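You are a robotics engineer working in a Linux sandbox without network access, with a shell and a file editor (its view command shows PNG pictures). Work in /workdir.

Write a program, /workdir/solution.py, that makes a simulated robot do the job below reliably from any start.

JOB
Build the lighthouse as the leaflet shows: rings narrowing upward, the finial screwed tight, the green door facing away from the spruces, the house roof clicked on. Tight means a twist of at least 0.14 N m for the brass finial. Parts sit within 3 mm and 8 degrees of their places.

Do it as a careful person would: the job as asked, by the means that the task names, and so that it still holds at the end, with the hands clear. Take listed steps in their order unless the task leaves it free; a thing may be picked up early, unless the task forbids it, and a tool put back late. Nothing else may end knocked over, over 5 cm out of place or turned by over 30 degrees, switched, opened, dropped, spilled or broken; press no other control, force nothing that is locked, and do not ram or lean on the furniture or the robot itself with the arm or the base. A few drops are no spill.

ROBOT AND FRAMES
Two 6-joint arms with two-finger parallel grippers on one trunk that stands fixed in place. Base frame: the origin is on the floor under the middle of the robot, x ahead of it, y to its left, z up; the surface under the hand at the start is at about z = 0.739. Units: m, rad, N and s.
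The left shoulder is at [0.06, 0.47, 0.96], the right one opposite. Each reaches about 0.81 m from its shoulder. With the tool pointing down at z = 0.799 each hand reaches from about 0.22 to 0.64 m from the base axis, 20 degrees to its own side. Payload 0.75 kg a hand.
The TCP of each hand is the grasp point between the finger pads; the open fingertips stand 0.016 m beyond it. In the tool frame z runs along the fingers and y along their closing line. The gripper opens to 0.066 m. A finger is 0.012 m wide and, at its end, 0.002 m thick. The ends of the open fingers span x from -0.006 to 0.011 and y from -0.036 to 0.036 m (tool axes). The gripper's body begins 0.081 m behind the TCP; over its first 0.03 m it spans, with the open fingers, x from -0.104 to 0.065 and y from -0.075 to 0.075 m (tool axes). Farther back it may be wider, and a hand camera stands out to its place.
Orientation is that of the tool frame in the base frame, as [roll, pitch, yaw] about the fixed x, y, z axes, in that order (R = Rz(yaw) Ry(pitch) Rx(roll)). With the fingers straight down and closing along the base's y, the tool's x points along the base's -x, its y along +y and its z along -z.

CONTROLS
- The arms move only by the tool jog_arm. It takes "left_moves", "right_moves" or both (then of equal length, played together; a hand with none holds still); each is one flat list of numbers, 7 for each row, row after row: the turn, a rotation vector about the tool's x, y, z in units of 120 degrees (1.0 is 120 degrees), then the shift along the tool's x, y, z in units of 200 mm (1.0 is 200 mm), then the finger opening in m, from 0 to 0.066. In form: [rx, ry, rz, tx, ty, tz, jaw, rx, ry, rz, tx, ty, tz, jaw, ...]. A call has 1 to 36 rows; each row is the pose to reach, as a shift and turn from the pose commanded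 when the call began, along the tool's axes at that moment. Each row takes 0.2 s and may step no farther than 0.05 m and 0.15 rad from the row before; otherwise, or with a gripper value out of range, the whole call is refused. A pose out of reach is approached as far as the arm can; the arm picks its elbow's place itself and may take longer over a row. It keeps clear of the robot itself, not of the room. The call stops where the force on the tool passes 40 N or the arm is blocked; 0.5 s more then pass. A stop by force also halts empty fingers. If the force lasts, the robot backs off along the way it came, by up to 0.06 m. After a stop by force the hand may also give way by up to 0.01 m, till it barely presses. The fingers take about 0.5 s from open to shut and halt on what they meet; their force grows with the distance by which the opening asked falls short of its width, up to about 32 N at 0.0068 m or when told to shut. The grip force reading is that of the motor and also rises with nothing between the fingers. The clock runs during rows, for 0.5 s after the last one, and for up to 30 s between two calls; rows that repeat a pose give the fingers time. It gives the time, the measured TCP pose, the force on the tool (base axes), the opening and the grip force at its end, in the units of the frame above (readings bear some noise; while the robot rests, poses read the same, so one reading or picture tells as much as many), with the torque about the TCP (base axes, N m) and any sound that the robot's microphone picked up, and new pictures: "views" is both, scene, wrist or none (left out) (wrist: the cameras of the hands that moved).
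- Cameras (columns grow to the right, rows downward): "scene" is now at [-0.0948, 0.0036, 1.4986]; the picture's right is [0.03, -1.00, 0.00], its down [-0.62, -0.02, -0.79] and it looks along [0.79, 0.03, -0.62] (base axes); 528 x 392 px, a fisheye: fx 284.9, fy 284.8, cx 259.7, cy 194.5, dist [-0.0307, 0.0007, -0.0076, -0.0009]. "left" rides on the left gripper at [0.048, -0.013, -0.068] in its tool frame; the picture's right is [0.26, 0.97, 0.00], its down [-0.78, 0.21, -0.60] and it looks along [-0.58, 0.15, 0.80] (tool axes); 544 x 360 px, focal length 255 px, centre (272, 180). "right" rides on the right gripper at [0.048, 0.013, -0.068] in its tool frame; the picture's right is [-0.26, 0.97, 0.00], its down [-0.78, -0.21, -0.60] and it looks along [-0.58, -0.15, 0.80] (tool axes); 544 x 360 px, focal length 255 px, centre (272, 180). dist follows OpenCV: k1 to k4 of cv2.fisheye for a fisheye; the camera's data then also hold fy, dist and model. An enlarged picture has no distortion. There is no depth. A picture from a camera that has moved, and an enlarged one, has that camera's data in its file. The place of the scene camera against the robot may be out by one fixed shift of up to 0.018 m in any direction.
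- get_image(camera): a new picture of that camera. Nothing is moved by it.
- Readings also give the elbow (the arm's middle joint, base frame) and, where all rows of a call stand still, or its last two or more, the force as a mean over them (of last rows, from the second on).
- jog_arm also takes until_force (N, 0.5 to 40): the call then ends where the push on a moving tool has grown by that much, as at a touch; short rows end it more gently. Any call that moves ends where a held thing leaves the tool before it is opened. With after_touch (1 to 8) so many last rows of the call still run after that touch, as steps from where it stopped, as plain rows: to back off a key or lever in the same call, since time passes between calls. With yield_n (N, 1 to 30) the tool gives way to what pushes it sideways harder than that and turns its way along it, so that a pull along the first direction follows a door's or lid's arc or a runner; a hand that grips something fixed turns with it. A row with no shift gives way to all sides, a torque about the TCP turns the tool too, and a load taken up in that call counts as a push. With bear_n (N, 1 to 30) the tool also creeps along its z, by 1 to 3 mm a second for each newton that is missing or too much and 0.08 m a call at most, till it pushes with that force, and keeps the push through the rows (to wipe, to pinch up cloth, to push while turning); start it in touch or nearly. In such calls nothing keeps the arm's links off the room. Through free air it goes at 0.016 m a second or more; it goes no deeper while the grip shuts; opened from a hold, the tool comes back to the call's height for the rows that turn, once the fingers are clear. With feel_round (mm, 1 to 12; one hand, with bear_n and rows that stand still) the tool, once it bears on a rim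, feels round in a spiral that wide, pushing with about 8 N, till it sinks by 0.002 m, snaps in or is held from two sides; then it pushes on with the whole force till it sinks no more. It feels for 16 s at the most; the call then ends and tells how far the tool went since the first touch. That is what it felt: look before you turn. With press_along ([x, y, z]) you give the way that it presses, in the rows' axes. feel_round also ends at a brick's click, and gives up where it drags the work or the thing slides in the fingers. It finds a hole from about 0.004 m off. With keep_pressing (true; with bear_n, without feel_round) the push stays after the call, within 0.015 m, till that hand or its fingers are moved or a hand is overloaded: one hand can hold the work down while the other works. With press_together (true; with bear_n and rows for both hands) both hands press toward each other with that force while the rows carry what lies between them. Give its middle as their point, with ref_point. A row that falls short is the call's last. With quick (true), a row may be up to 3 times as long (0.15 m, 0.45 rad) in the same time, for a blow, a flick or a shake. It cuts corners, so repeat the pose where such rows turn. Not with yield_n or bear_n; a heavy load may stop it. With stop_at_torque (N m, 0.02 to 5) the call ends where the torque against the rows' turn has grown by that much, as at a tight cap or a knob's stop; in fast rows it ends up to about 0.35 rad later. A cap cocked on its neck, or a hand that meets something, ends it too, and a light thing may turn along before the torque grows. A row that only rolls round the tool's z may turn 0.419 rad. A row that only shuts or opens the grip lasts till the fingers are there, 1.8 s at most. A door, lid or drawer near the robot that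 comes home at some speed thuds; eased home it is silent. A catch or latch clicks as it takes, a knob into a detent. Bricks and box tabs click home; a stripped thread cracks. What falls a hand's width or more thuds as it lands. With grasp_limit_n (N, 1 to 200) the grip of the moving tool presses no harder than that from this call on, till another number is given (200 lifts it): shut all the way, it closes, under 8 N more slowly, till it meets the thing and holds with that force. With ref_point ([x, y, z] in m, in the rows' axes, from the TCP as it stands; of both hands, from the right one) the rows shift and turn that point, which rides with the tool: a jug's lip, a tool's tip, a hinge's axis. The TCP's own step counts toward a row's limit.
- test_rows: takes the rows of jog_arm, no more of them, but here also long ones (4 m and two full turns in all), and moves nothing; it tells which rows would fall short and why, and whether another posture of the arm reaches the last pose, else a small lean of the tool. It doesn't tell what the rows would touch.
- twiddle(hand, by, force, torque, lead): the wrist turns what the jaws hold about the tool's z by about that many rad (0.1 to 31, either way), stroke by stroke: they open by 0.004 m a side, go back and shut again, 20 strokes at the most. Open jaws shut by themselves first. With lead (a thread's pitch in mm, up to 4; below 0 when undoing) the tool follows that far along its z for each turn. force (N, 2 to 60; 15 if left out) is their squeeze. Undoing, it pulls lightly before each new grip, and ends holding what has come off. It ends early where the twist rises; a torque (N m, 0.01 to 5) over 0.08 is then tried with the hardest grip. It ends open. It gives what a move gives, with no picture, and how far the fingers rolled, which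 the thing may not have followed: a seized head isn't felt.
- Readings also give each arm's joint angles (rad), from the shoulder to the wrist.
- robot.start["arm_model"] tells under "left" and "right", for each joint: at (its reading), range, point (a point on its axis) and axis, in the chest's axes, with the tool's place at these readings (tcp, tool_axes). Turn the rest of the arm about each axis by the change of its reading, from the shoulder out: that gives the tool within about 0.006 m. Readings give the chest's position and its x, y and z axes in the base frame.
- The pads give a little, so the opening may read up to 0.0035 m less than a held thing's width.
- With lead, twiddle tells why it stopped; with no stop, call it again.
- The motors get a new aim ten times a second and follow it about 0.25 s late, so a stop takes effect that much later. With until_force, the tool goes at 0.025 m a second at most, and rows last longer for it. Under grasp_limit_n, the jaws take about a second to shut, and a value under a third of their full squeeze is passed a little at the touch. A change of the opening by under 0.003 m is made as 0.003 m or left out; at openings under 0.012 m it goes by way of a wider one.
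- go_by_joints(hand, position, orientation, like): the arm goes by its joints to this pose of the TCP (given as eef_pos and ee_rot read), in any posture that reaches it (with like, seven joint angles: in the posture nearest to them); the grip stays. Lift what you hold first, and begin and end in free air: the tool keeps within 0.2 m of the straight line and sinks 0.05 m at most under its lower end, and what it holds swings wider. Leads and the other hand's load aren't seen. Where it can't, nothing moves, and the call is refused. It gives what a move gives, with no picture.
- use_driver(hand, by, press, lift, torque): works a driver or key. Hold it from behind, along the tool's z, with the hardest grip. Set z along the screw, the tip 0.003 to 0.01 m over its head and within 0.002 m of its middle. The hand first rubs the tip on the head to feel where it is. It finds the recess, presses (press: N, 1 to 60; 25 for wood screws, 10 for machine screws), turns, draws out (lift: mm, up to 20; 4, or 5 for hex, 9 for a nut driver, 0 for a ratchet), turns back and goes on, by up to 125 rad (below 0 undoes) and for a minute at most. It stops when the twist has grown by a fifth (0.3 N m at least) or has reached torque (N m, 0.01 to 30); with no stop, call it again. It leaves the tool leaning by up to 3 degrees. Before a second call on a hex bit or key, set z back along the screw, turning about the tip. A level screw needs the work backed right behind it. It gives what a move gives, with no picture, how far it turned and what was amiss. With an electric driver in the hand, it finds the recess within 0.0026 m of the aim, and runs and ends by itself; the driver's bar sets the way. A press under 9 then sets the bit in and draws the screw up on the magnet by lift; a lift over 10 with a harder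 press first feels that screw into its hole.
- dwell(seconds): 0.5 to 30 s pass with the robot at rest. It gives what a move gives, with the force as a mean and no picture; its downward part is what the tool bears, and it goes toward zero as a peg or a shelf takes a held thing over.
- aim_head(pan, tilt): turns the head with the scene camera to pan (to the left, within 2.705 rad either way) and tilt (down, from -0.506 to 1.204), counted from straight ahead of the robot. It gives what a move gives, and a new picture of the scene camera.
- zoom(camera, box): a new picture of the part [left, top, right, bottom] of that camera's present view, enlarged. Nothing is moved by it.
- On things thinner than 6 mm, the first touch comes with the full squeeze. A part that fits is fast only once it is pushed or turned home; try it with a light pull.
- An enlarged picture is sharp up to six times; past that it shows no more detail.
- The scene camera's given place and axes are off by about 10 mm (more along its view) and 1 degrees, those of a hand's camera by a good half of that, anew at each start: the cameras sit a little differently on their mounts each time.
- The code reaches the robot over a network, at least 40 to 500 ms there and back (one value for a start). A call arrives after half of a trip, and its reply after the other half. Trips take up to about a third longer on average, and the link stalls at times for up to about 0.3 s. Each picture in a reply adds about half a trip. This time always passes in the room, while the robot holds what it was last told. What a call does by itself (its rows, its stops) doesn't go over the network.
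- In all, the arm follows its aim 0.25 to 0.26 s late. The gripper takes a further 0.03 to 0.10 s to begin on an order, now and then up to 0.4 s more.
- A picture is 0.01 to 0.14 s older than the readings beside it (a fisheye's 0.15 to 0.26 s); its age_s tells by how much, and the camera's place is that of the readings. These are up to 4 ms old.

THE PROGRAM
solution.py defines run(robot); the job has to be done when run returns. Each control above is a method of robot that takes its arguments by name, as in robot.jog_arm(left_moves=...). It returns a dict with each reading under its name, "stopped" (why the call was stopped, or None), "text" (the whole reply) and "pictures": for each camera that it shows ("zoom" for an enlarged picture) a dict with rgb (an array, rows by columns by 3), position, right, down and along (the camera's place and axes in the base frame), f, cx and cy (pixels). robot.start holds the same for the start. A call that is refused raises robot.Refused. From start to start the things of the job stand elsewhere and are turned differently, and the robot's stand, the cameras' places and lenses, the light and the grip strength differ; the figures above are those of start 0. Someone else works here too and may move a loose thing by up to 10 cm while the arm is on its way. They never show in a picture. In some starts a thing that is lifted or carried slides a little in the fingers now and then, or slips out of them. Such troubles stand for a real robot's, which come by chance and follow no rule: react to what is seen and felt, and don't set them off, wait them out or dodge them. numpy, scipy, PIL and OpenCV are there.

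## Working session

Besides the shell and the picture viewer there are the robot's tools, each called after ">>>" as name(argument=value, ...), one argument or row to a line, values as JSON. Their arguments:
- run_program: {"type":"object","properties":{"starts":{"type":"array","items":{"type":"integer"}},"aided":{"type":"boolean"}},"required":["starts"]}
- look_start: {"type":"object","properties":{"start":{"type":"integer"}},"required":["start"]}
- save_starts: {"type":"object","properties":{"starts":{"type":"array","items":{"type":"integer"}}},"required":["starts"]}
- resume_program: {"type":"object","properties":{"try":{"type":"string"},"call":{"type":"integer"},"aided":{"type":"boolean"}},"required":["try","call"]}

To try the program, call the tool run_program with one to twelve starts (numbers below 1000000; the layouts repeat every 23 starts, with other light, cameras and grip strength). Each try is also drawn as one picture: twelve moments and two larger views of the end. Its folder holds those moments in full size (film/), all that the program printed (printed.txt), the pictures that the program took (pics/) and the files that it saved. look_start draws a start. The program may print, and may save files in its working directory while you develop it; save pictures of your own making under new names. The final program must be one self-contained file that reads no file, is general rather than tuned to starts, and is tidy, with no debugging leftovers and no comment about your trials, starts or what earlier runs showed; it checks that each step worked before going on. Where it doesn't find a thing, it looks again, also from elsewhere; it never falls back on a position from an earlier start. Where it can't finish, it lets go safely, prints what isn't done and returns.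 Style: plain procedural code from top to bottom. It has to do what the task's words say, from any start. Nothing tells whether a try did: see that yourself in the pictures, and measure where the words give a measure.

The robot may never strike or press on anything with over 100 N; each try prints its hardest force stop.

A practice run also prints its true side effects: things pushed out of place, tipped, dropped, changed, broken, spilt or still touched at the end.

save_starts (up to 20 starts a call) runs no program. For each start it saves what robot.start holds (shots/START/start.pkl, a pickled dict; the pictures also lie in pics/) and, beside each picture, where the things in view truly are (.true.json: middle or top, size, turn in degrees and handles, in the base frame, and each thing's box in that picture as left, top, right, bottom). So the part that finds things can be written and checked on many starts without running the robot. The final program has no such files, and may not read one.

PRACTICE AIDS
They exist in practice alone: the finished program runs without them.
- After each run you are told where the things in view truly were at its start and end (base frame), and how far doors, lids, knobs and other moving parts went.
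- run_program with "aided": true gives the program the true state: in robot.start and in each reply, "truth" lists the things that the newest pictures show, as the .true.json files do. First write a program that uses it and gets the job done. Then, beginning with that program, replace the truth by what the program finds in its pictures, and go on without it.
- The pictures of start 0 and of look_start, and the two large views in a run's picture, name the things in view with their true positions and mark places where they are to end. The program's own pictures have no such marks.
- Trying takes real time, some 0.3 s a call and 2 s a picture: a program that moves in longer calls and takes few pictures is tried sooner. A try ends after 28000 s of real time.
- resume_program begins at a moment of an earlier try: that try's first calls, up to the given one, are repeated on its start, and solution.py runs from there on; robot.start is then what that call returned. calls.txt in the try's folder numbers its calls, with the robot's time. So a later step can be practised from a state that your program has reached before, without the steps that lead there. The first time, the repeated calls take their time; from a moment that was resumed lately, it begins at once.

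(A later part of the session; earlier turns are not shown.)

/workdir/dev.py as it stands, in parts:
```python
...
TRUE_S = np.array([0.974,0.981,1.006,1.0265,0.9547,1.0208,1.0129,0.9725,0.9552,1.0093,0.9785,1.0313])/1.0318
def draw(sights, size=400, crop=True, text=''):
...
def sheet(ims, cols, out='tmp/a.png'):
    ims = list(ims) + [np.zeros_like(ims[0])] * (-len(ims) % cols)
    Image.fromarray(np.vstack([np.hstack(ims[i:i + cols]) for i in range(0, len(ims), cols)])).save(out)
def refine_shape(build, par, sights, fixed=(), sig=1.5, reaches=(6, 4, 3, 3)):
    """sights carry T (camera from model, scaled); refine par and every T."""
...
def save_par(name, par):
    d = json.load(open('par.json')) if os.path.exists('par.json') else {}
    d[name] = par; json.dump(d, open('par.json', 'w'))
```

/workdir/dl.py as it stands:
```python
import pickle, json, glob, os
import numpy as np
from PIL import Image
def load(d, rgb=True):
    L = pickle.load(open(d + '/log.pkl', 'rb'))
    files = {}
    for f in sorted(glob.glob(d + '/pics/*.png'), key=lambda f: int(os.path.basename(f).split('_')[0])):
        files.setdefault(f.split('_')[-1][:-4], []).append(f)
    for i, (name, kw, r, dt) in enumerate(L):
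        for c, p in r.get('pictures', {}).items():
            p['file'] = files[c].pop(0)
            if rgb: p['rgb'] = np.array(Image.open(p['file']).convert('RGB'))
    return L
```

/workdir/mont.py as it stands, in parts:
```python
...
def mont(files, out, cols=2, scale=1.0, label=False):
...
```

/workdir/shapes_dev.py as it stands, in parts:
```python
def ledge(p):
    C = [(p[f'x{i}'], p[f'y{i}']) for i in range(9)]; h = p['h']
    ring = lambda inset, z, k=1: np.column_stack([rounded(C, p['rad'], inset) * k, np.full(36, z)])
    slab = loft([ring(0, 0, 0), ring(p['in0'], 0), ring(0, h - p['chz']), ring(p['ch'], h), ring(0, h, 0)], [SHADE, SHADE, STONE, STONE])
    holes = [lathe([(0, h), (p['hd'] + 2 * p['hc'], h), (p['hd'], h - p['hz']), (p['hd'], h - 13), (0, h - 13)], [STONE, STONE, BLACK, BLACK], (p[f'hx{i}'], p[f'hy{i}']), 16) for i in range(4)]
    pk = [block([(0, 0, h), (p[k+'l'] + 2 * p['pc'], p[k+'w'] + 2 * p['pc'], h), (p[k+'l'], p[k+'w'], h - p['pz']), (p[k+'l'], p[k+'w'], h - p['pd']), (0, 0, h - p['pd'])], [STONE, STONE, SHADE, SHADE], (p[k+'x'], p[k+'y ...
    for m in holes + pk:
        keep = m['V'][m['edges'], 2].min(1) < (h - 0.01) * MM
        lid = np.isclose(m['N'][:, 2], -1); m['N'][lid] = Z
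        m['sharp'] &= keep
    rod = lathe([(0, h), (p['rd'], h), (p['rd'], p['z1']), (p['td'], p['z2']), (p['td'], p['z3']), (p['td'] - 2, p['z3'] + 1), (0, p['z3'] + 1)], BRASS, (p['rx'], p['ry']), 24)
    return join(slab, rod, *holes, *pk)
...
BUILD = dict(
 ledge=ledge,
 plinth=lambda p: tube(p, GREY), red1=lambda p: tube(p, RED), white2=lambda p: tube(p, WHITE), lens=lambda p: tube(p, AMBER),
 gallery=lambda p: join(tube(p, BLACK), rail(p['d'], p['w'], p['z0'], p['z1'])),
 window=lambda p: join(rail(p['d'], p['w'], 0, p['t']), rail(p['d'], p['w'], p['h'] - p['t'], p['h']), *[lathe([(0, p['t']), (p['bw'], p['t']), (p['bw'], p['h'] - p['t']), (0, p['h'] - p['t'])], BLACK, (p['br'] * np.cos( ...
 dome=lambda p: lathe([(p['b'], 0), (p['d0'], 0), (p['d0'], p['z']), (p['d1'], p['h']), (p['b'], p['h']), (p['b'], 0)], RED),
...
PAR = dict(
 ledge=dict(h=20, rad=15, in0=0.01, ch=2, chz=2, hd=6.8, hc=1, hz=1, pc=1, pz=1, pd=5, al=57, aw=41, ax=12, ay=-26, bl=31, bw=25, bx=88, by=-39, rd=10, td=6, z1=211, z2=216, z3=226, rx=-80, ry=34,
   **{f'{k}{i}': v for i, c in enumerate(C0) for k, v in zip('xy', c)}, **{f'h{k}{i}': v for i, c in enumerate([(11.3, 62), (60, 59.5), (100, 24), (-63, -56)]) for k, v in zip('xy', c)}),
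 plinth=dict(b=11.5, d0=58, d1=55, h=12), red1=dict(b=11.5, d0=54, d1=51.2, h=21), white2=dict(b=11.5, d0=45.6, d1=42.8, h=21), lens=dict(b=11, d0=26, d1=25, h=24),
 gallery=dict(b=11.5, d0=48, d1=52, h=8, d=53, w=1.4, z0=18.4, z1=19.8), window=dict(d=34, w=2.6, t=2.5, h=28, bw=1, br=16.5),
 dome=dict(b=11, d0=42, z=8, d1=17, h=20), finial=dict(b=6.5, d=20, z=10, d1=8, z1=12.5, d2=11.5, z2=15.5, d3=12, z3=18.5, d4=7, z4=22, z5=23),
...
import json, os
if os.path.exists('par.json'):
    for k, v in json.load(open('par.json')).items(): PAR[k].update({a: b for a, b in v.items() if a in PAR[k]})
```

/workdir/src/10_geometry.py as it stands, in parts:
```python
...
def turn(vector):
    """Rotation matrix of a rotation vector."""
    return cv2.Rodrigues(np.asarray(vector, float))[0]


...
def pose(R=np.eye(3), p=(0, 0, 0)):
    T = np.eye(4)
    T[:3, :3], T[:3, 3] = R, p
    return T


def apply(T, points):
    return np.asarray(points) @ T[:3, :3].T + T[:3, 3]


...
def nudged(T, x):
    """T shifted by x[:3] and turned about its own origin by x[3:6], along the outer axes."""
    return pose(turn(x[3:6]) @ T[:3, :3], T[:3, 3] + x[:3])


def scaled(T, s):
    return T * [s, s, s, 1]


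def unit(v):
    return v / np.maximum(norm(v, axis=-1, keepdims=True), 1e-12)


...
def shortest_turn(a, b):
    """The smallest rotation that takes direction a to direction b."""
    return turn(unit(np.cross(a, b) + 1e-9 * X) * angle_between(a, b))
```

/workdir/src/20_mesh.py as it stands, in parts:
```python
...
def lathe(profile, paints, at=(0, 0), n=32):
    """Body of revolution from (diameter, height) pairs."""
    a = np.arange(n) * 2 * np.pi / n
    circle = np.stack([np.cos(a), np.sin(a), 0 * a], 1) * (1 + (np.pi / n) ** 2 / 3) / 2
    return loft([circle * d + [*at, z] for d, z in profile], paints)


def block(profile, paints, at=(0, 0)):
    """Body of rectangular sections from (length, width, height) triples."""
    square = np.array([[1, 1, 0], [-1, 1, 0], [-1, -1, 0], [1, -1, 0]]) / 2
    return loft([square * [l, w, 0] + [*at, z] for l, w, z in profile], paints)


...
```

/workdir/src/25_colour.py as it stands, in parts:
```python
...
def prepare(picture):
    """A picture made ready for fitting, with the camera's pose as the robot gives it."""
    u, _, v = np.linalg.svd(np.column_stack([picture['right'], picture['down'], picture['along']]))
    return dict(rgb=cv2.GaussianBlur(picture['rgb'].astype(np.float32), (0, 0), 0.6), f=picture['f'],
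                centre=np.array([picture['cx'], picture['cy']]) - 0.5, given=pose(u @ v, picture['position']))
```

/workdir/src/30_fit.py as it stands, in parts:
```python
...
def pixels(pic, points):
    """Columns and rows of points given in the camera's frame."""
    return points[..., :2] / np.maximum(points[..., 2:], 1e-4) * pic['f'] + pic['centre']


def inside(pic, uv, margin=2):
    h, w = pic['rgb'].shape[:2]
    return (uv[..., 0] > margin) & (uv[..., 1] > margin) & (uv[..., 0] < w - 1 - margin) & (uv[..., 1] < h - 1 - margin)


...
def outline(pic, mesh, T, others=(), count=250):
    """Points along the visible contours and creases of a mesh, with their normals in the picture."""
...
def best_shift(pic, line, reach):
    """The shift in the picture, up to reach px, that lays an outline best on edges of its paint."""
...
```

```bash
cd /workdir && cat exp/e2.py exp/e4.py exp/e5.py tmp/f1.py mont.py keep.sh; ls start0/pics data/sv_0 data/sv_0/pics
```

```text
def run(robot):
    begin(robot)
    r = move(left=tool([0.25, 0.68, 1.0], 40), right=tool([0.25, -0.68, 1.0], -40), hold=2)
    r = call('aim_head', pan=0.0, tilt=0.9)
    call('dwell', seconds=1.0)
    sc = call('get_image', camera='scene')['pictures']['scene']
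    for v in (-0.125, 0.10):
        for u in (-0.5, -0.25, 0, 0.25, 0.5) if v < 0 else (-0.625, -0.375, -0.125, 0.125, 0.375, 0.625):
            c = project(sc, sc['position'] + sc['along'] + u * sc['right'] + v * sc['down'])
            zoom('scene', c, 43 / (1 + u * u), 'survey')
    finish()

def run(robot):
    begin(robot)
    rng = np.random.default_rng(0)
    led = np.array([t for t in robot.start['truth'] if t['name'] == 'granite ledge'][0]['centre'])
    park = dict(left=tool([0.25, 0.68, 1.0], 40), right=tool([0.25, -0.68, 1.0], -40))
    move(hold=2, **park)
    sc = call('aim_head', pan=0.0, tilt=0.9)['pictures']['scene']
    call('dwell', seconds=1.0)
    zoom('scene', project(sc, [led[0], led[1], 0.80]), 48, 'ledge')
    for h, sg in (('right', 1), ('left', -1)):
        jmove(h, tool([0.33, -0.2 * sg, 1.0], 40 * sg))
        k = 0
        while k < (36 if h == 'right' else 16):
            p = np.array([rng.uniform(0.3, 0.42), -sg * rng.uniform(-0.02, 0.3), rng.uniform(0.88, 1.05)])
            T = tool(p, sg * rng.uniform(10, 90), rng.uniform(-15, 45), rng.uniform(-100, 100))
            try: q = ik(h, T)
            except AssertionError: continue
            c = T @ [0.048, 0.013 * sg, -0.068, 1]; a = T[:3, :3] @ [-0.58, -0.15 * sg, 0.8]; dn = T[:3, :3] @ [-0.78, -0.21 * sg, -0.6]
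            d = np.array([led[0], led[1], 0.76]) - c[:3]; d /= np.linalg.norm(d)
            if q[4] < 0.35 or q[4] > 2.1 or abs(q[5]) > 2.9 or d @ (a - 0.3 * dn) / 1.044 < 0.95: continue
            k += 1
            jmove(h, T, hold=3)
            call('get_image', camera=h, tag='cal')
        if h == 'right':
            p = np.array([0.43, -0.08, 0.87])
            jmove(h, tool(p, 40, 10), hold=2); show('down')
            call('dwell', seconds=1.0); show('dwell')
            for ax in range(3):
                for s in (2, 2, 2, 2, 2, -2, -2, -2, -2, -2):
                    p[ax] += 0.001 * s
                    jmove(h, tool(p, 40, 10), hold=2, views='wrist', tag='step'); show(f'ax{ax} {s}')
        jmove(h, tool([0.33, -0.2 * sg, 1.0], 40 * sg))
        jmove(h, park[h])
    finish()

def peek(h, P, yaw, lean, dist=0.125, tag=None, half=95):
    sg = 1 if h == 'right' else -1
    T = tool([0, 0, 0], yaw, lean)
    T[:3, 3] = np.array(P) - T[:3, :3] @ [0.0, 0.0, dist - 0.068]
    try: ik(h, T)
    except AssertionError: print('no reach', tag); return
    U = ST['cmd'][h].copy(); 
    if np.linalg.norm(U[:2, 3] - T[:2, 3]) > 0.2:
        V = T.copy(); V[2, 3] += 0.05; jmove(h, V)
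    T[2, 3] += 0.006
    pic = jmove(h, T, hold=2, views='wrist', tag='full ' + tag)['pictures'][h]
    c = np.clip(project(pic, P), half, [544 - half, 360 - half])
    zoom(h, c, half, 'close ' + tag)

def run(robot):
    begin(robot)
    tr = {t['name']: t['centre'] for t in robot.start['truth']}
    if abs(tr['granite ledge'][0] - 0.473) < 0.001:
        for n, P in dict(finial=[0.375, -0.235, 0.75], lens=[0.37, -0.293, 0.75], chimney=[0.362, -0.356, 0.755], window=[0.329, -0.409, 0.752], shed=[0.468, -0.388, 0.773], lamp=[0.51, -0.47, 0.765], roof=[0.53, -0.33, 0.765], house=[0.485, -0.25, 0.773]).items():
            for yaw, lean in ((20, 5), (70, 35)):
                peek('right', P, yaw, lean, 0.14 if lean < 20 else 0.155, n)
        for n in ('tower plinth', 'medium white ring', 'large red ring', 'railed gallery', 'lantern dome'):
            for yaw, lean in ((-20, 15), (-60, 40)):
                peek('left', tr[n], yaw, lean, 0.15, n)
    else:
        for n, P in dict(finial=[0.32, -0.315, 0.755], chimney=[0.316, -0.353, 0.75], shed=[0.46, -0.474, 0.759], lamp=[0.475, -0.425, 0.765], spruce=[0.48, -0.13, 0.76]).items():
            for yaw, lean in ((0, 0), (90, 30)):
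                peek('right', P, yaw, lean, 0.14 if lean < 20 else 0.155, n)
        peek('right', [0.47, -0.07, 0.765], 40, 10, 0.11, 'pocket')
        peek('right', [0.47, -0.07, 0.765], 80, 10, 0.11, 'pocket')
        peek('right', [0.535, -0.06, 0.765], 40, 15, 0.11, 'hole')
        jmove('right', tool([0.35, -0.3, 0.9], 40))
        peek('left', [0.485, 0.10, 0.955], -40, 30, 0.13, 'rod')
        peek('left', [0.485, 0.10, 0.955], -80, 50, 0.13, 'rod')
    h = 'right'
    q = ik(h, tool([0.45, -0.2, 0.88], 60, 15))
    jmove(h, fk(h, q), hold=2)
    for d in [1] * 16 + [-1] * 24 + [1] * 24 + [-0.33] * 4 + [-10, -3, -0.33, -0.33, -0.33, -0.33, -0.33, -0.33, 10, 3, .33, .33, .33, .33, .33, .33]:
        q = q + d * np.array([0.0015, 0.003, -0.002, 0.002, 0.003, 0.003])
        jmove(h, fk(h, q), hold=1, tag='joint')
    finish()
exec(open('dev.py').read()); exec(open('shapes_dev.py').read())
mesh=BUILD['ledge'](PAR['ledge']); print(len(mesh['F']))
out={}
t0=time.time()
for st in (3,7):
    L=load(f'data/e4_{st}'); tr=L[0][2]['truth'][0]; s=TRUE_S[st]
    W=scaled(pose(turn(Z*tr['yaw']*DEG),[*tr['centre'][:2],tr['foot_top_z'][0]]),s)
    for i,(n,kw,r,dt) in enumerate(L):
        if kw.get('tag') in('ledge','cal','step'):
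            cam,p=list(r['pictures'].items())[0]; pic=prepare(p); T0=inv(pic['given'])@W
            best=None
            for roll in (0,-4,4):
                T=pose(turn(Z*roll*DEG))@T0
                d=best_shift(pic,outline(pic,mesh,T),60 if cam=='zoom' else 36)
                c=unit(T[:3,3]); T=pose(shortest_turn(c,c/c[2]+[*d/pic['f'],0]))@T
                sg=dict(pic=pic,mesh=mesh,place=lambda x:nudged(T,x),key=(st,i,cam,kw['tag']))
                x,_=fit([sg],[0.02]*3+[0.1]*3,(10,6,4,3)); sg['T']=nudged(T,x)
                if best is None or sg['support']>best['support']: best=sg
            out[st,i]=best
print(time.time()-t0,np.array([s['support'] for s in out.values()]))
S=[s for s in out.values() if s['key'][3]!='step']
refine_shape(BUILD['ledge'],PAR['ledge'],S,fixed=('z3',),reaches=(4,3,3))
save_par('ledge',PAR['ledge'])
pickle.dump({k:(s['T'],s['support']) for k,s in out.items()},open('tmp/ledgeT.pkl','wb'))
sheet([draw([s],500) for s in (S[0],S[3],S[60])],3)
import sys
from PIL import Image, ImageDraw
def mont(files, out, cols=2, scale=1.0, label=False):
    ims=[Image.open(f).convert('RGB') for f in files]
    ims=[i.resize((int(i.width*scale),int(i.height*scale)),Image.LANCZOS) for i in ims]
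    w=max(i.width for i in ims);h=max(i.height for i in ims)
    rows=(len(ims)+cols-1)//cols
    M=Image.new('RGB',(w*cols,h*rows))
    for k,i in enumerate(ims):
        if label: ImageDraw.Draw(i).text((3,3),'/'.join(files[k].split('/')[-3:]).replace('pics/',''),fill=(255,255,0))
        M.paste(i,((k%cols)*w,(k//cols)*h))
    M.save(out)
if __name__=='__main__':
    mont(sys.argv[4:],sys.argv[1],int(sys.argv[2]),float(sys.argv[3]),True)
#!/bin/bash
# keep.sh NAME : copy the latest run's data to data/NAME_start
n=$(ls runs | sort | tail -1 | cut -d_ -f1)
for d in runs/${n}_start*; do s=${d##*start}; mkdir -p data/$1_$s; cp -r $d/pics $d/*.pkl $d/printed.txt data/$1_$s/; done
data/sv_0:
log.pkl
pics
printed.txt

data/sv_0/pics:
000_left.json
000_left.png
000_right.json
000_right.png
000_scene.json
000_scene.png
002_scene.json
002_scene.png
004_scene.json
004_scene.png
005_zoom.json
005_zoom.png
006_zoom.json
006_zoom.png
007_zoom.json
007_zoom.png
008_zoom.json
008_zoom.png
009_zoom.json
009_zoom.png
010_zoom.json
010_zoom.png
011_zoom.json
011_zoom.png
012_zoom.json
012_zoom.png
013_zoom.json
013_zoom.png
014_zoom.json
014_zoom.png
015_zoom.json
015_zoom.png

start0/pics:
000_left.json
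000_left.png
000_right.json
000_right.png
000_scene.json
000_scene.png
```

View /workdir/start0/pics/000_scene.png

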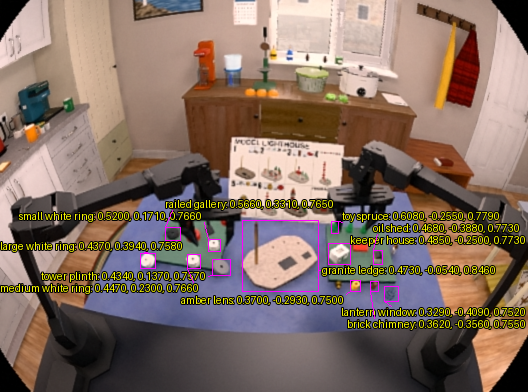

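```bash
cd /workdir && cat > tmp/mos.py <<'E'
exec(open('dev.py').read())
def mosaic(st,f=1500):
    L=load(f'data/sv_{st}')
    W,H=2300,800; c=np.array([W/2,430])
    out=np.zeros((H,W,3),np.uint8)
    for n,kw,r,dt in L:
        if kw.get('tag')=='survey':
            p=r['pictures']['zoom']; k=f/p['f']
            A=np.array([[k,0,c[0]-k*(p['cx']-.5)],[0,k,c[1]-k*(p['cy']-.5)]])
            cv2.warpAffine(p['rgb'],A,(W,H),out,cv2.INTER_LINEAR,cv2.BORDER_TRANSPARENT)
    return out
if __name__=='__main__':
    Image.fromarray(np.vstack([cv2.resize(mosaic(int(s)),None,fx=.8,fy=.8,interpolation=cv2.INTER_AREA) for s in sys.argv[1:]])).save('tmp/a.png')
E
python3 tmp/mos.py 0 2; python3 - <<'E'
import sys; sys.path.insert(0,'/workdir')
import os; os.chdir('/workdir')
from dl import *
from mont import mont
for d in ('e5_0','e5_2'):
    L=load('data/'+d,False)
    fs=[(kw['tag'],list(r['pictures'].values())[0]['file']) for n,kw,r,dt in L if (kw.get('tag') or '').startswith('close')]
    print(fs)
    mont([f for t,f in fs],f'tmp/{d}.png',5 if d=='e5_0' else 4,0.7)
E
```

```text
[('close finial', 'data/e5_0/pics/002_zoom.png'), ('close finial', 'data/e5_0/pics/005_zoom.png'), ('close lens', 'data/e5_0/pics/007_zoom.png'), ('close lens', 'data/e5_0/pics/010_zoom.png'), ('close chimney', 'data/e5_0/pics/012_zoom.png'), ('close chimney', 'data/e5_0/pics/015_zoom.png'), ('close window', 'data/e5_0/pics/017_zoom.png'), ('close window', 'data/e5_0/pics/020_zoom.png'), ('close shed', 'data/e5_0/pics/022_zoom.png'), ('close shed', 'data/e5_0/pics/025_zoom.png'), ('close lamp', 'data/e5_0/pics/027_zoom.png'), ('close lamp', 'data/e5_0/pics/030_zoom.png'), ('close roof', 'data/e5_0/pics/032_zoom.png'), ('close roof', 'data/e5_0/pics/035_zoom.png'), ('close house', 'data/e5_0/pics/037_zoom.png'),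 ('close house', 'data/e5_0/pics/040_zoom.png'), ('close tower plinth', 'data/e5_0/pics/042_zoom.png'), ('close tower plinth', 'data/e5_0/pics/045_zoom.png'), ('close medium white ring', 'data/e5_0/pics/047_zoom.png'), ('close medium white ring', 'data/e5_0/pics/050_zoom.png'), ('close large red ring', 'data/e5_0/pics/052_zoom.png'), ('close large red ring', 'data/e5_0/pics/055_zoom.png'), ('close railed gallery', 'data/e5_0/pics/057_zoom.png'), ('close railed gallery', 'data/e5_0/pics/060_zoom.png'), ('close lantern dome', 'data/e5_0/pics/062_zoom.png'), ('close lantern dome', 'data/e5_0/pics/065_zoom.png')]
[('close finial', 'data/e5_2/pics/003_zoom.png'), ('close finial', 'data/e5_2/pics/006_zoom.png'), ('close chimney', 'data/e5_2/pics/008_zoom.png'), ('close chimney', 'data/e5_2/pics/011_zoom.png'), ('close shed', 'data/e5_2/pics/013_zoom.png'), ('close shed', 'data/e5_2/pics/016_zoom.png'), ('close lamp', 'data/e5_2/pics/018_zoom.png'), ('close lamp', 'data/e5_2/pics/021_zoom.png'), ('close spruce', 'data/e5_2/pics/025_zoom.png'), ('close spruce', 'data/e5_2/pics/027_zoom.png'), ('close pocket', 'data/e5_2/pics/030_zoom.png'), ('close pocket', 'data/e5_2/pics/032_zoom.png'), ('close hole', 'data/e5_2/pics/034_zoom.png'), ('close rod', 'data/e5_2/pics/038_zoom.png'), ('close rod', 'data/e5_2/pics/041_zoom.png')]
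```

View /workdir/tmp/a.png

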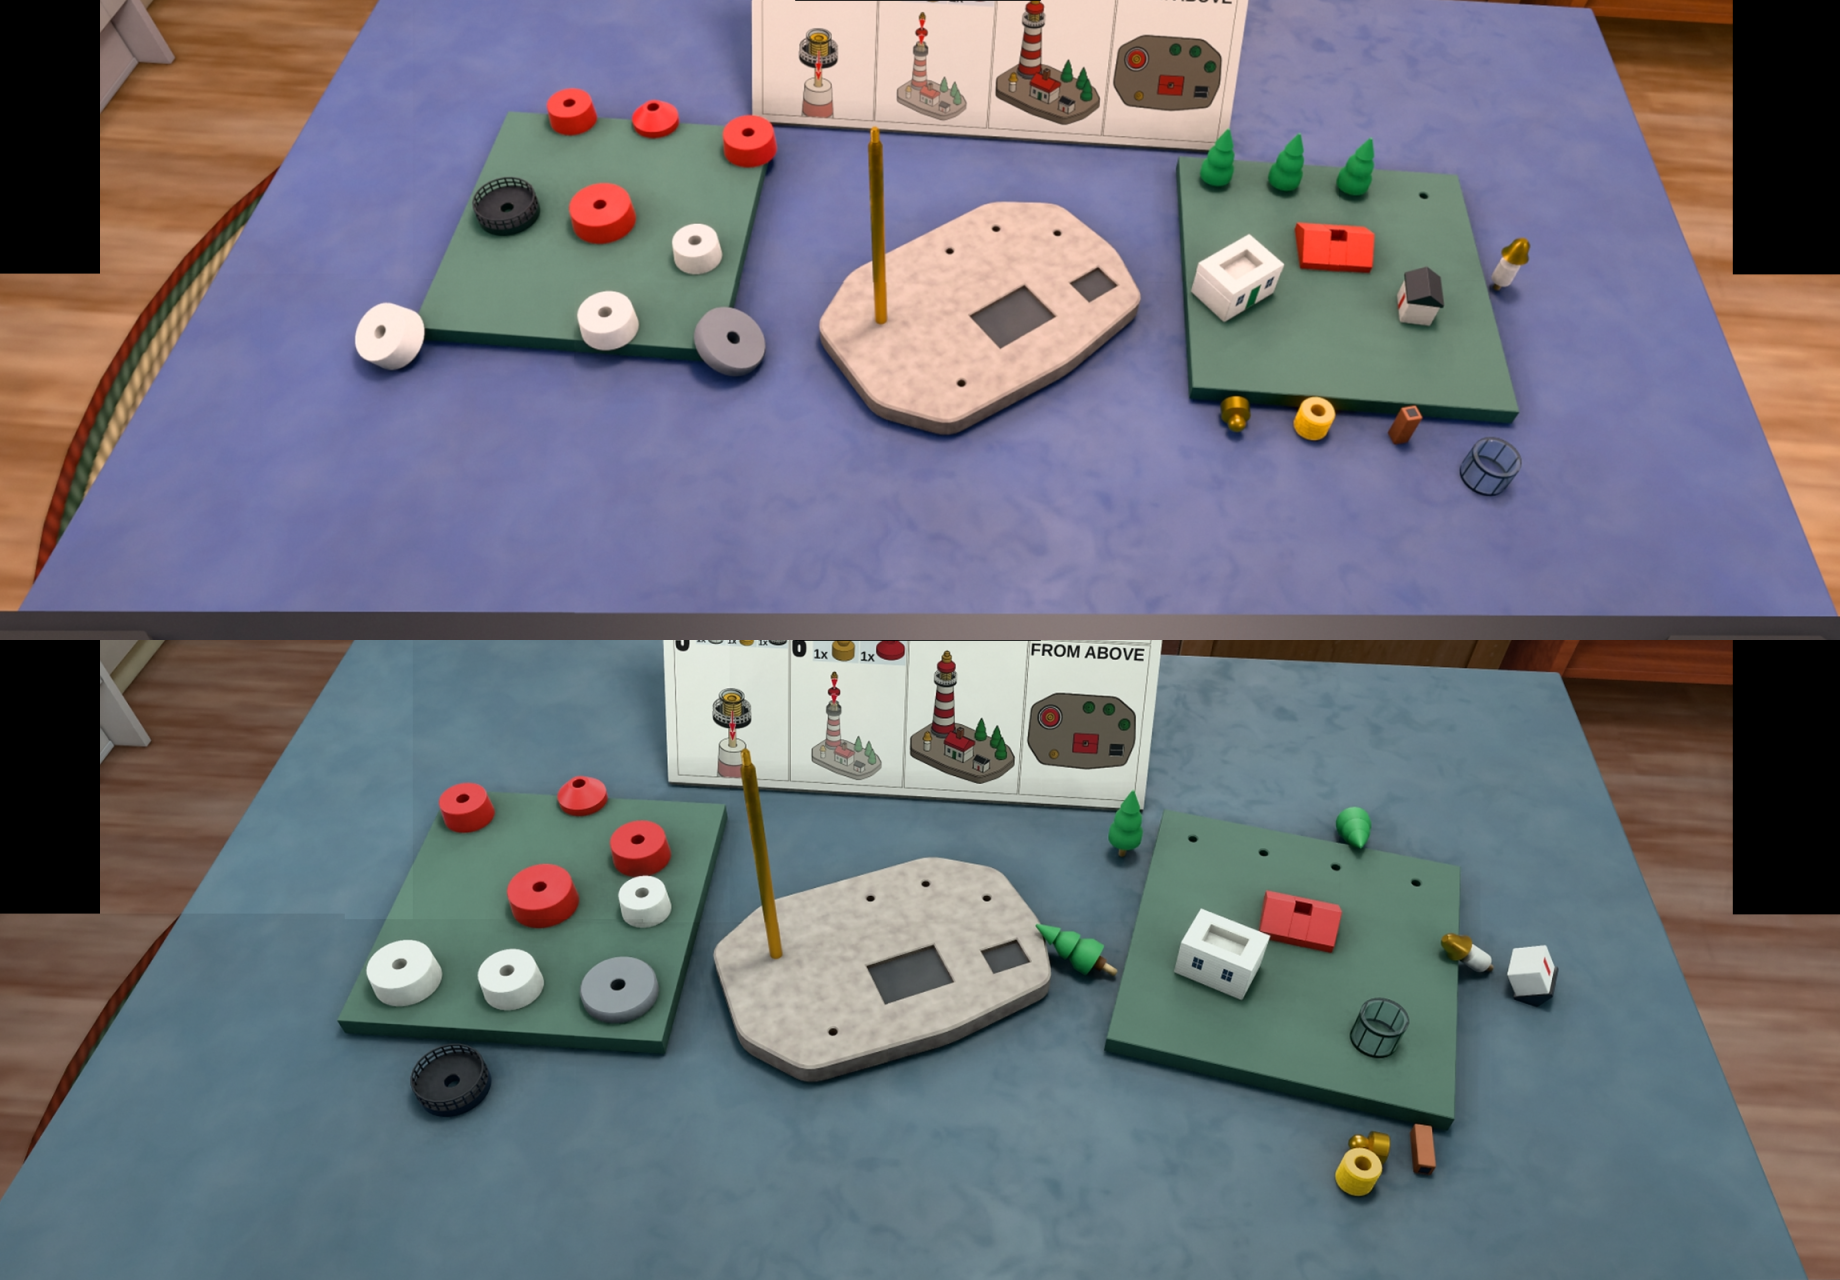

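View /workdir/tmp/e5_0.png

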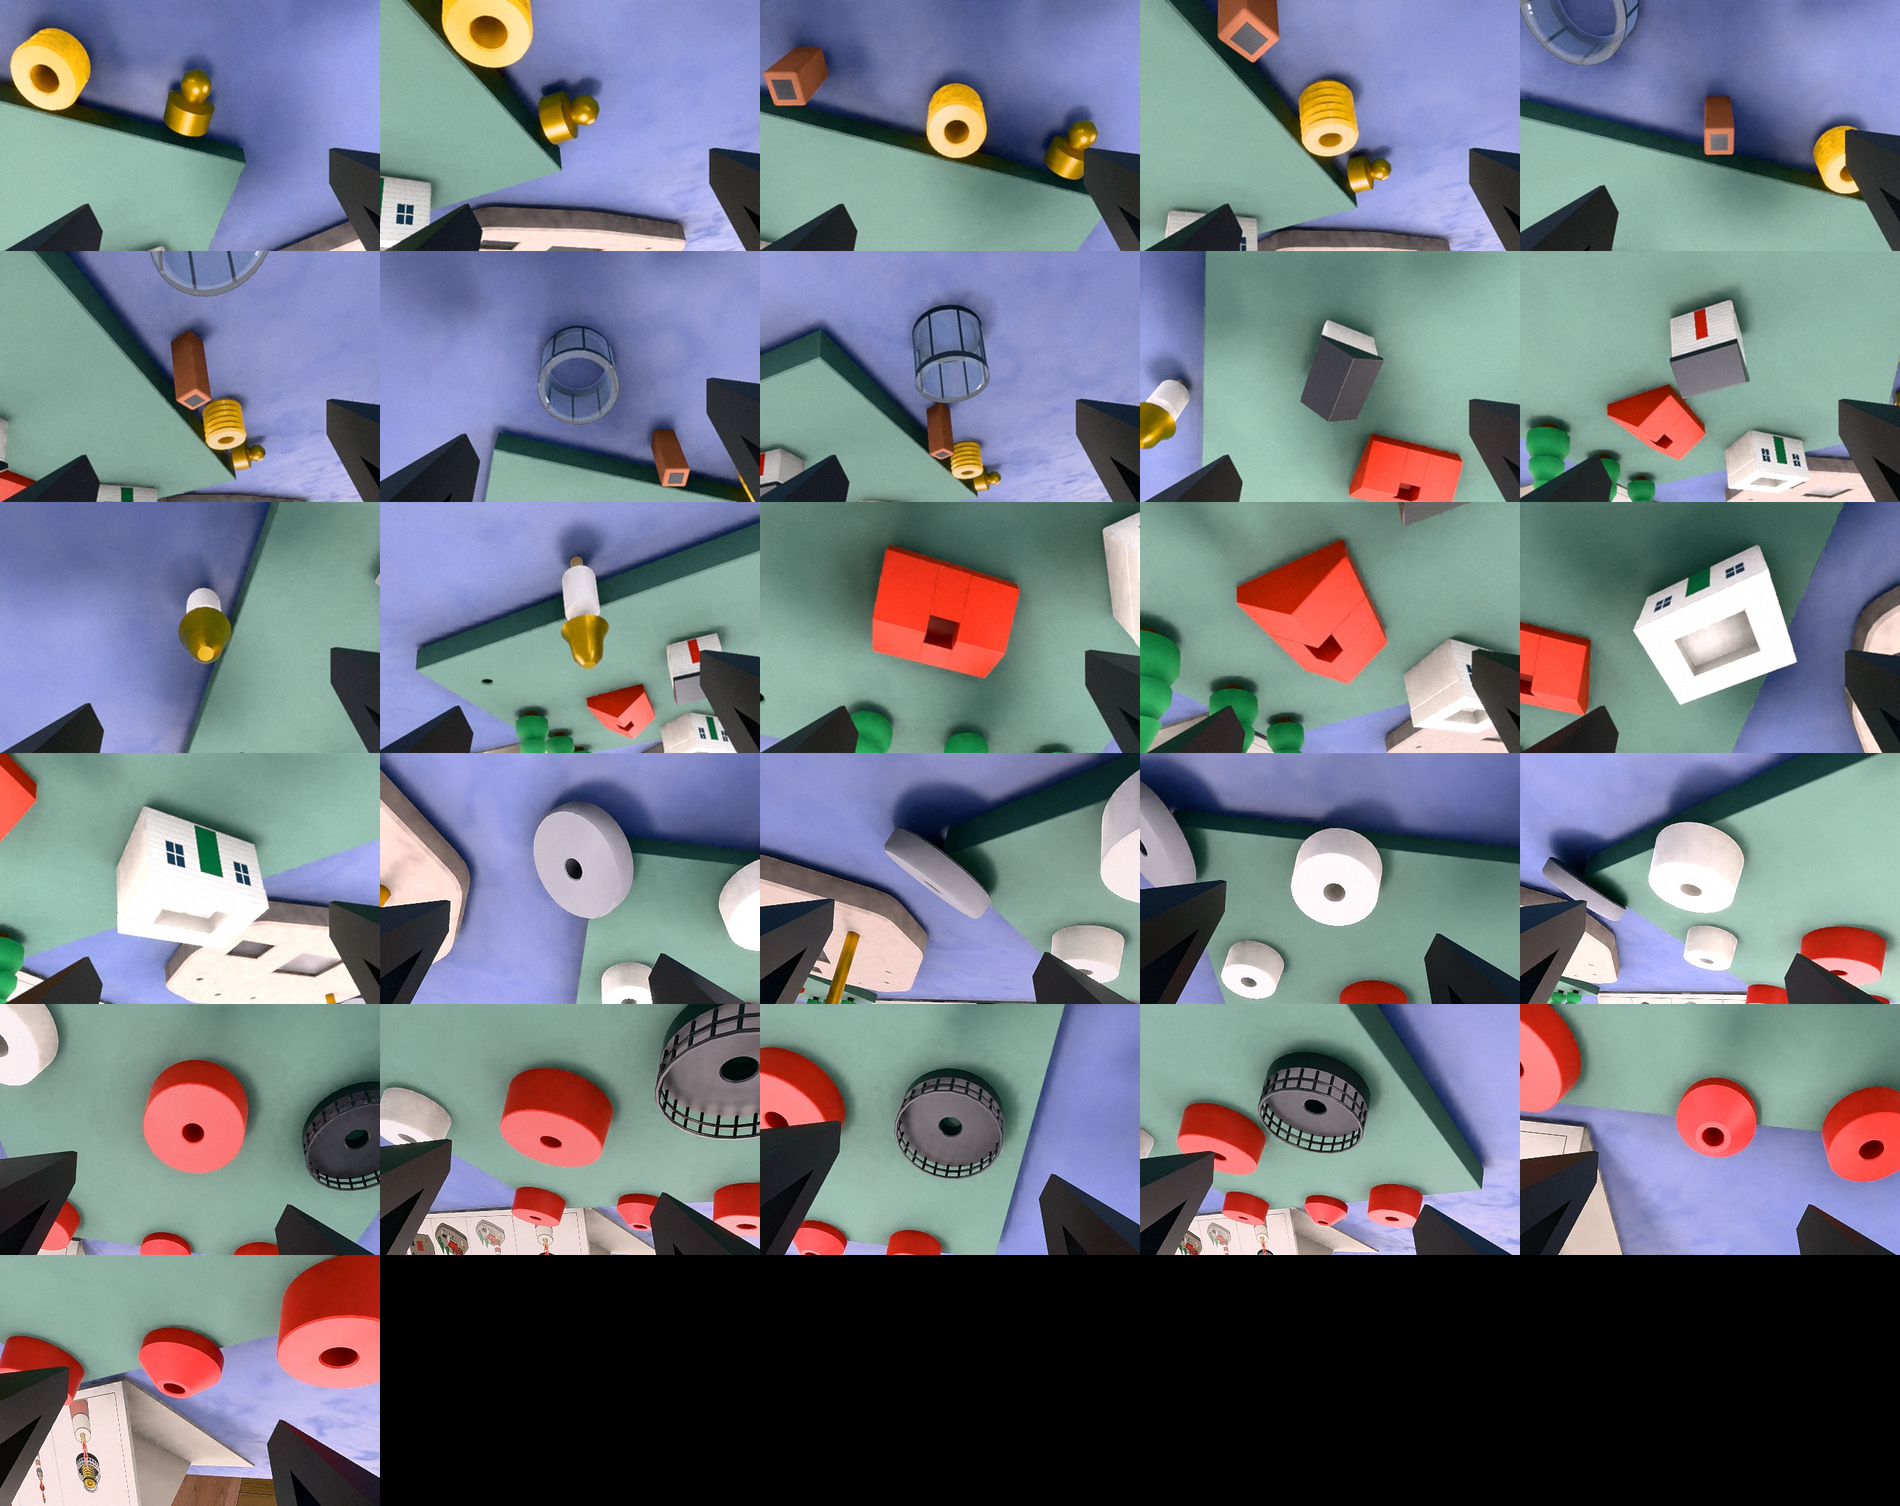

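```bash
cd /workdir && python3 mont.py tmp/a.png 3 1.0 data/e5_2/pics/0{30,32,34,38,41}_zoom.png data/e5_2/pics/025_zoom.png; python3 - <<'E'
exec(open('dev.py').read())
for st in range(12):
    L=load(f'data/sv_{st}',False); tr=[t for t in L[0][2]['truth'] if t['name']=='granite ledge'][0]; s=TRUE_S[st]
    W=scaled(pose(turn(Z*tr['yaw']*DEG),[*tr['centre'][:2],tr['foot_top_z'][0]]),s)
    P=apply(W,np.array([[-80,32,0],[11.5,61,0],[60,58.5,0],[100.5,24,0],[-63.5,-56.5,0],[11,-27,0],[88,-39,0]])*MM)
    print(st,tr['yaw'],P[0,:2],'L',norm(P[:,:2]-[.06,.47],axis=1),'R',norm(P[:,:2]-[.06,-.47],axis=1))
print(tr)
E
```

```text
0 -55.0 [0.45 0.03] L [0.59 0.68 0.73 0.76 0.61 0.68 0.75] R [0.63 0.64 0.63 0.6  0.55 0.56 0.54]
1 -170.0 [ 0.55 -0.05] L [0.71 0.7  0.67 0.63 0.64 0.62 0.58] R [0.65 0.56 0.52 0.51 0.68 0.61 0.56]
2 -69.0 [0.49 0.1 ] L [0.56 0.66 0.7  0.72 0.54 0.62 0.69] R [0.71 0.7  0.68 0.63 0.63 0.62 0.58]
3 -91.0 [0.53 0.08] L [0.61 0.69 0.72 0.73 0.56 0.63 0.68] R [0.73 0.68 0.65 0.59 0.66 0.62 0.56]
4 -36.0 [0.49 0.13] L [0.54 0.63 0.67 0.71 0.57 0.63 0.7 ] R [0.74 0.77 0.77 0.75 0.66 0.69 0.69]
5 2.0 [0.4  0.03] L [0.56 0.59 0.63 0.68 0.64 0.66 0.72] R [0.6  0.68 0.71 0.72 0.54 0.62 0.67]
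6 93.0 [ 0.48 -0.1 ] L [0.7  0.61 0.57 0.57 0.74 0.67 0.62] R [0.56 0.6  0.64 0.69 0.64 0.66 0.72]
7 -86.0 [0.52 0.06] L [0.61 0.7  0.73 0.74 0.57 0.64 0.7 ] R [0.7  0.66 0.64 0.59 0.63 0.6  0.55]
8 -97.0 [ 0.54 -0.06] L [0.72 0.79 0.82 0.83 0.67 0.74 0.79] R [0.63 0.59 0.56 0.51 0.56 0.53 0.47]
9 -84.0 [0.55 0.07] L [0.63 0.72 0.75 0.76 0.59 0.66 0.72] R [0.73 0.7  0.67 0.62 0.66 0.63 0.57]
10 90.0 [ 0.54 -0.03] L [0.69 0.61 0.58 0.59 0.74 0.68 0.64] R [0.65 0.7  0.73 0.79 0.73 0.75 0.82]
11 -1.0 [ 0.4  -0.02] L [0.6  0.63 0.67 0.72 0.68 0.7  0.76] R [0.56 0.64 0.67 0.68 0.5  0.58 0.63]
{'name': 'granite ledge', 'centre': [0.477, -0.054, 0.859], 'size': [0.258, 0.178, 0.227], 'yaw': -1.0, 'tilt': 0, 'foot_top_z': [0.746, 0.973]}
```

View /workdir/tmp/a.png

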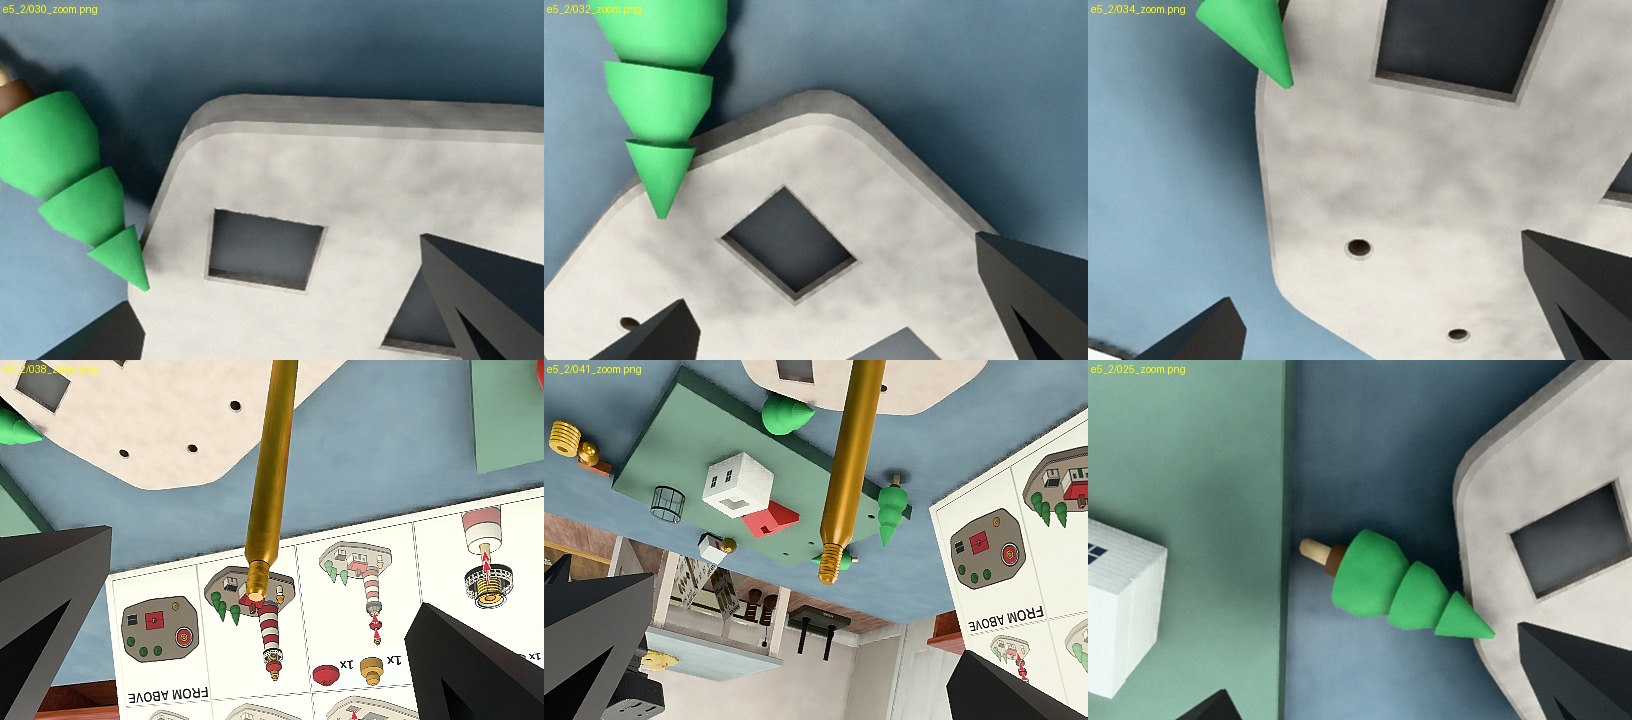

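```bash
cd /workdir && cat >> src/20_mesh.py <<'E'

def dent(mesh):
    """A shallow hollow of which only the floor's edge shows."""
    low = mesh['V'][mesh['edges'], 2].max(1) <= mesh['V'][:, 2].min()
    return {**mesh, **{k: mesh[k][low] for k in ('edges', 'sides', 'sharp')}}

E
python3 - <<'E'
import re,json
s=open('shapes_dev.py').read()
a=s.index("    holes = ["); b=s.index("    rod = lathe")
s=s[:a]+"""    holes = [dent(lathe([(0, h), (p['hd'] + 2, h), (p['hd'], h - 1), (0, h - 1)], [STONE, STONE, BLACK], (p[f'hx{i}'], p[f'hy{i}']), 16)) for i in range(4)]
    pk = [dent(block([(0, 0, h), (p[k+'l'] + 2, p[k+'w'] + 2, h), (p[k+'l'], p[k+'w'], h - 1), (0, 0, h - 1)], [STONE, STONE, SHADE], (p[k+'x'], p[k+'y']))) for k in 'ab']
"""+s[b:]
open('shapes_dev.py','w').write(s)
d=json.load(open('par.json')); d['ledge'].update(hd=7,rd=10,td=6,ch=1.5,chz=3,h=20); json.dump(d,open('par.json','w'))
E
cat >> dev.py <<'E'
def true_ledge(L, st):
    tr = [t for t in L[0][2]['truth'] if t['name'] == 'granite ledge'][0]
    return scaled(pose(turn(Z * tr['yaw'] * DEG), [*tr['centre'][:2], tr['foot_top_z'][0]]), TRUE_S[st])
def lock(pic, mesh, T0, reach, rolls=(0,), sig=(0.02, 0.1), others=()):
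    best = None
    for roll in rolls:
        c = unit(apply(T0, mesh['V'].mean(0))); T = pose(turn(c * roll * DEG)) @ T0
        line = outline(pic, mesh, T, others)
        if len(line['uv']) < 8: continue
        d = best_shift(pic, line, reach)
        c = np.append((line['uv'].mean(0) - pic['centre']) / pic['f'], 1); T = pose(shortest_turn(c, c + [*d / pic['f'], 0])) @ T
        sg = dict(pic=pic, mesh=mesh, place=lambda x: nudged(T, x), others=others)
        x, _ = fit([sg], [sig[0]] * 3 + [sig[1]] * 3, (12, 8, 6, 4, 3)); sg['T'] = nudged(T, x)
        if best is None or sg['support'] > best['support']: best = sg
    return best
E
cat > tmp/f1.py <<'E'
exec(open('dev.py').read()); exec(open('shapes_dev.py').read())
mesh=BUILD['ledge'](PAR['ledge'])
S=[]
for d in [f'sv_{i}' for i in range(12)]+['e4_3','e4_7','e5_2']:
    st=int(d.split('_')[1]); L=load('data/'+d); W=true_ledge(L,st)
    for i,(n,kw,r,dt) in enumerate(L):
        if kw.get('tag') in('ledge','survey','close pocket','close hole','close rod','full pocket','full hole','full rod'):
            cam,p=list(r['pictures'].items())[0]; pic=prepare(p); T0=inv(pic['given'])@W
            if kw['tag']=='survey' and inside(pic,pixels(pic,apply(T0,mesh['V']))).mean()<0.55: continue
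            s=lock(pic,mesh,T0,60,(0,-4,4)); s['count']=600; s['key']=(d,i,kw['tag']); S.append(s); print(s['key'],round(s['support'],2),end='; ')
S=[s for s in S if s['support']>.4]
refine_shape(BUILD['ledge'],PAR['ledge'],S,fixed=('z3','hc','hz','pc','pz','pd'),reaches=(4,3,3,3))
save_par('ledge',PAR['ledge'])
sheet([draw([s],600) for s in (S[0],S[-11],S[-9],S[-5],S[-3],S[-1])],3)
E
python3 tmp/f1.py
```

```text
('sv_0', 7, 'survey') 0.94; ('sv_1', 7, 'survey') 0.87; ('sv_2', 7, 'survey') 0.92; ('sv_3', 7, 'survey') 0.9; ('sv_4', 7, 'survey') 0.96; ('sv_5', 7, 'survey') 0.86; ('sv_6', 7, 'survey') 0.93; ('sv_7', 7, 'survey') 0.9; ('sv_8', 7, 'survey') 0.91; ('sv_9', 7, 'survey') 0.91; ('sv_10', 7, 'survey') 0.94; ('sv_11', 7, 'survey') 0.88; ('e4_3', 4, 'ledge') 0.91; ('e4_7', 4, 'ledge') 0.91; ('e5_2', 23, 'full pocket') 0.62; ('e5_2', 24, 'close pocket') 0.81; ('e5_2', 25, 'full pocket') 0.34; ('e5_2', 26, 'close pocket') 0.26; ('e5_2', 27, 'full hole') 0.7; ('e5_2', 28, 'close hole') 0.6; ('e5_2', 30, 'full rod') 0.95; ('e5_2', 31, 'close rod') 0.93; ('e5_2', 32, 'full rod') 0.96; ('e5_2', 33, 'close rod') 0.96; h=19.56 rad=21.06(±0.5) in0=0.29 ch=1.78 chz=2.52 hd=6.54 al=58.25 aw=42.07 ax=10.95(±0.4) ay=-27.17(±0.4) bl=31.75 bw=25.74 bx=88.10(±0.4) by=-39.48(±0.4) rd=9.90 td=5.83 z1=211.36(±0.5) z2=216.63(±0.6) rx=-80.20(±0.4) ry=31.88(±0.4) x0=-127.13(±0.5) y0=58.53(±0.6) x1=-130.75(±0.5) y1=-33.74(±0.6) x2=-94.65(±0.5) y2=-83.60(±0.5) x3=18.57(±0.8) y3=-89.87(±0.4) x4=113.04(±0.5) y4=-76.14(±0.5) x5=130.53(±0.4) y5=-16.83(±0.6) x6=124.77(±0.5) y6=51.81(±0.5) x7=75.71(±0.5) y7=88.43(±0.5) x8=-71.28(±0.6) y8=90.81(±0.5) hx0=11.17(±0.5) hy0=60.16(±0.5) hx1=60.03(±0.5) hy1=58.16(±0.5) hx2=100.49(±0.4) hy2=23.85(±0.5) hx3=-64.06(±0.5) hy3=-57.41(±0.5) | support [0.94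 0.89 0.92 0.93 0.97 0.86 0.93 0.92 0.93 0.92 0.95 0.89 0.94 0.93]
```

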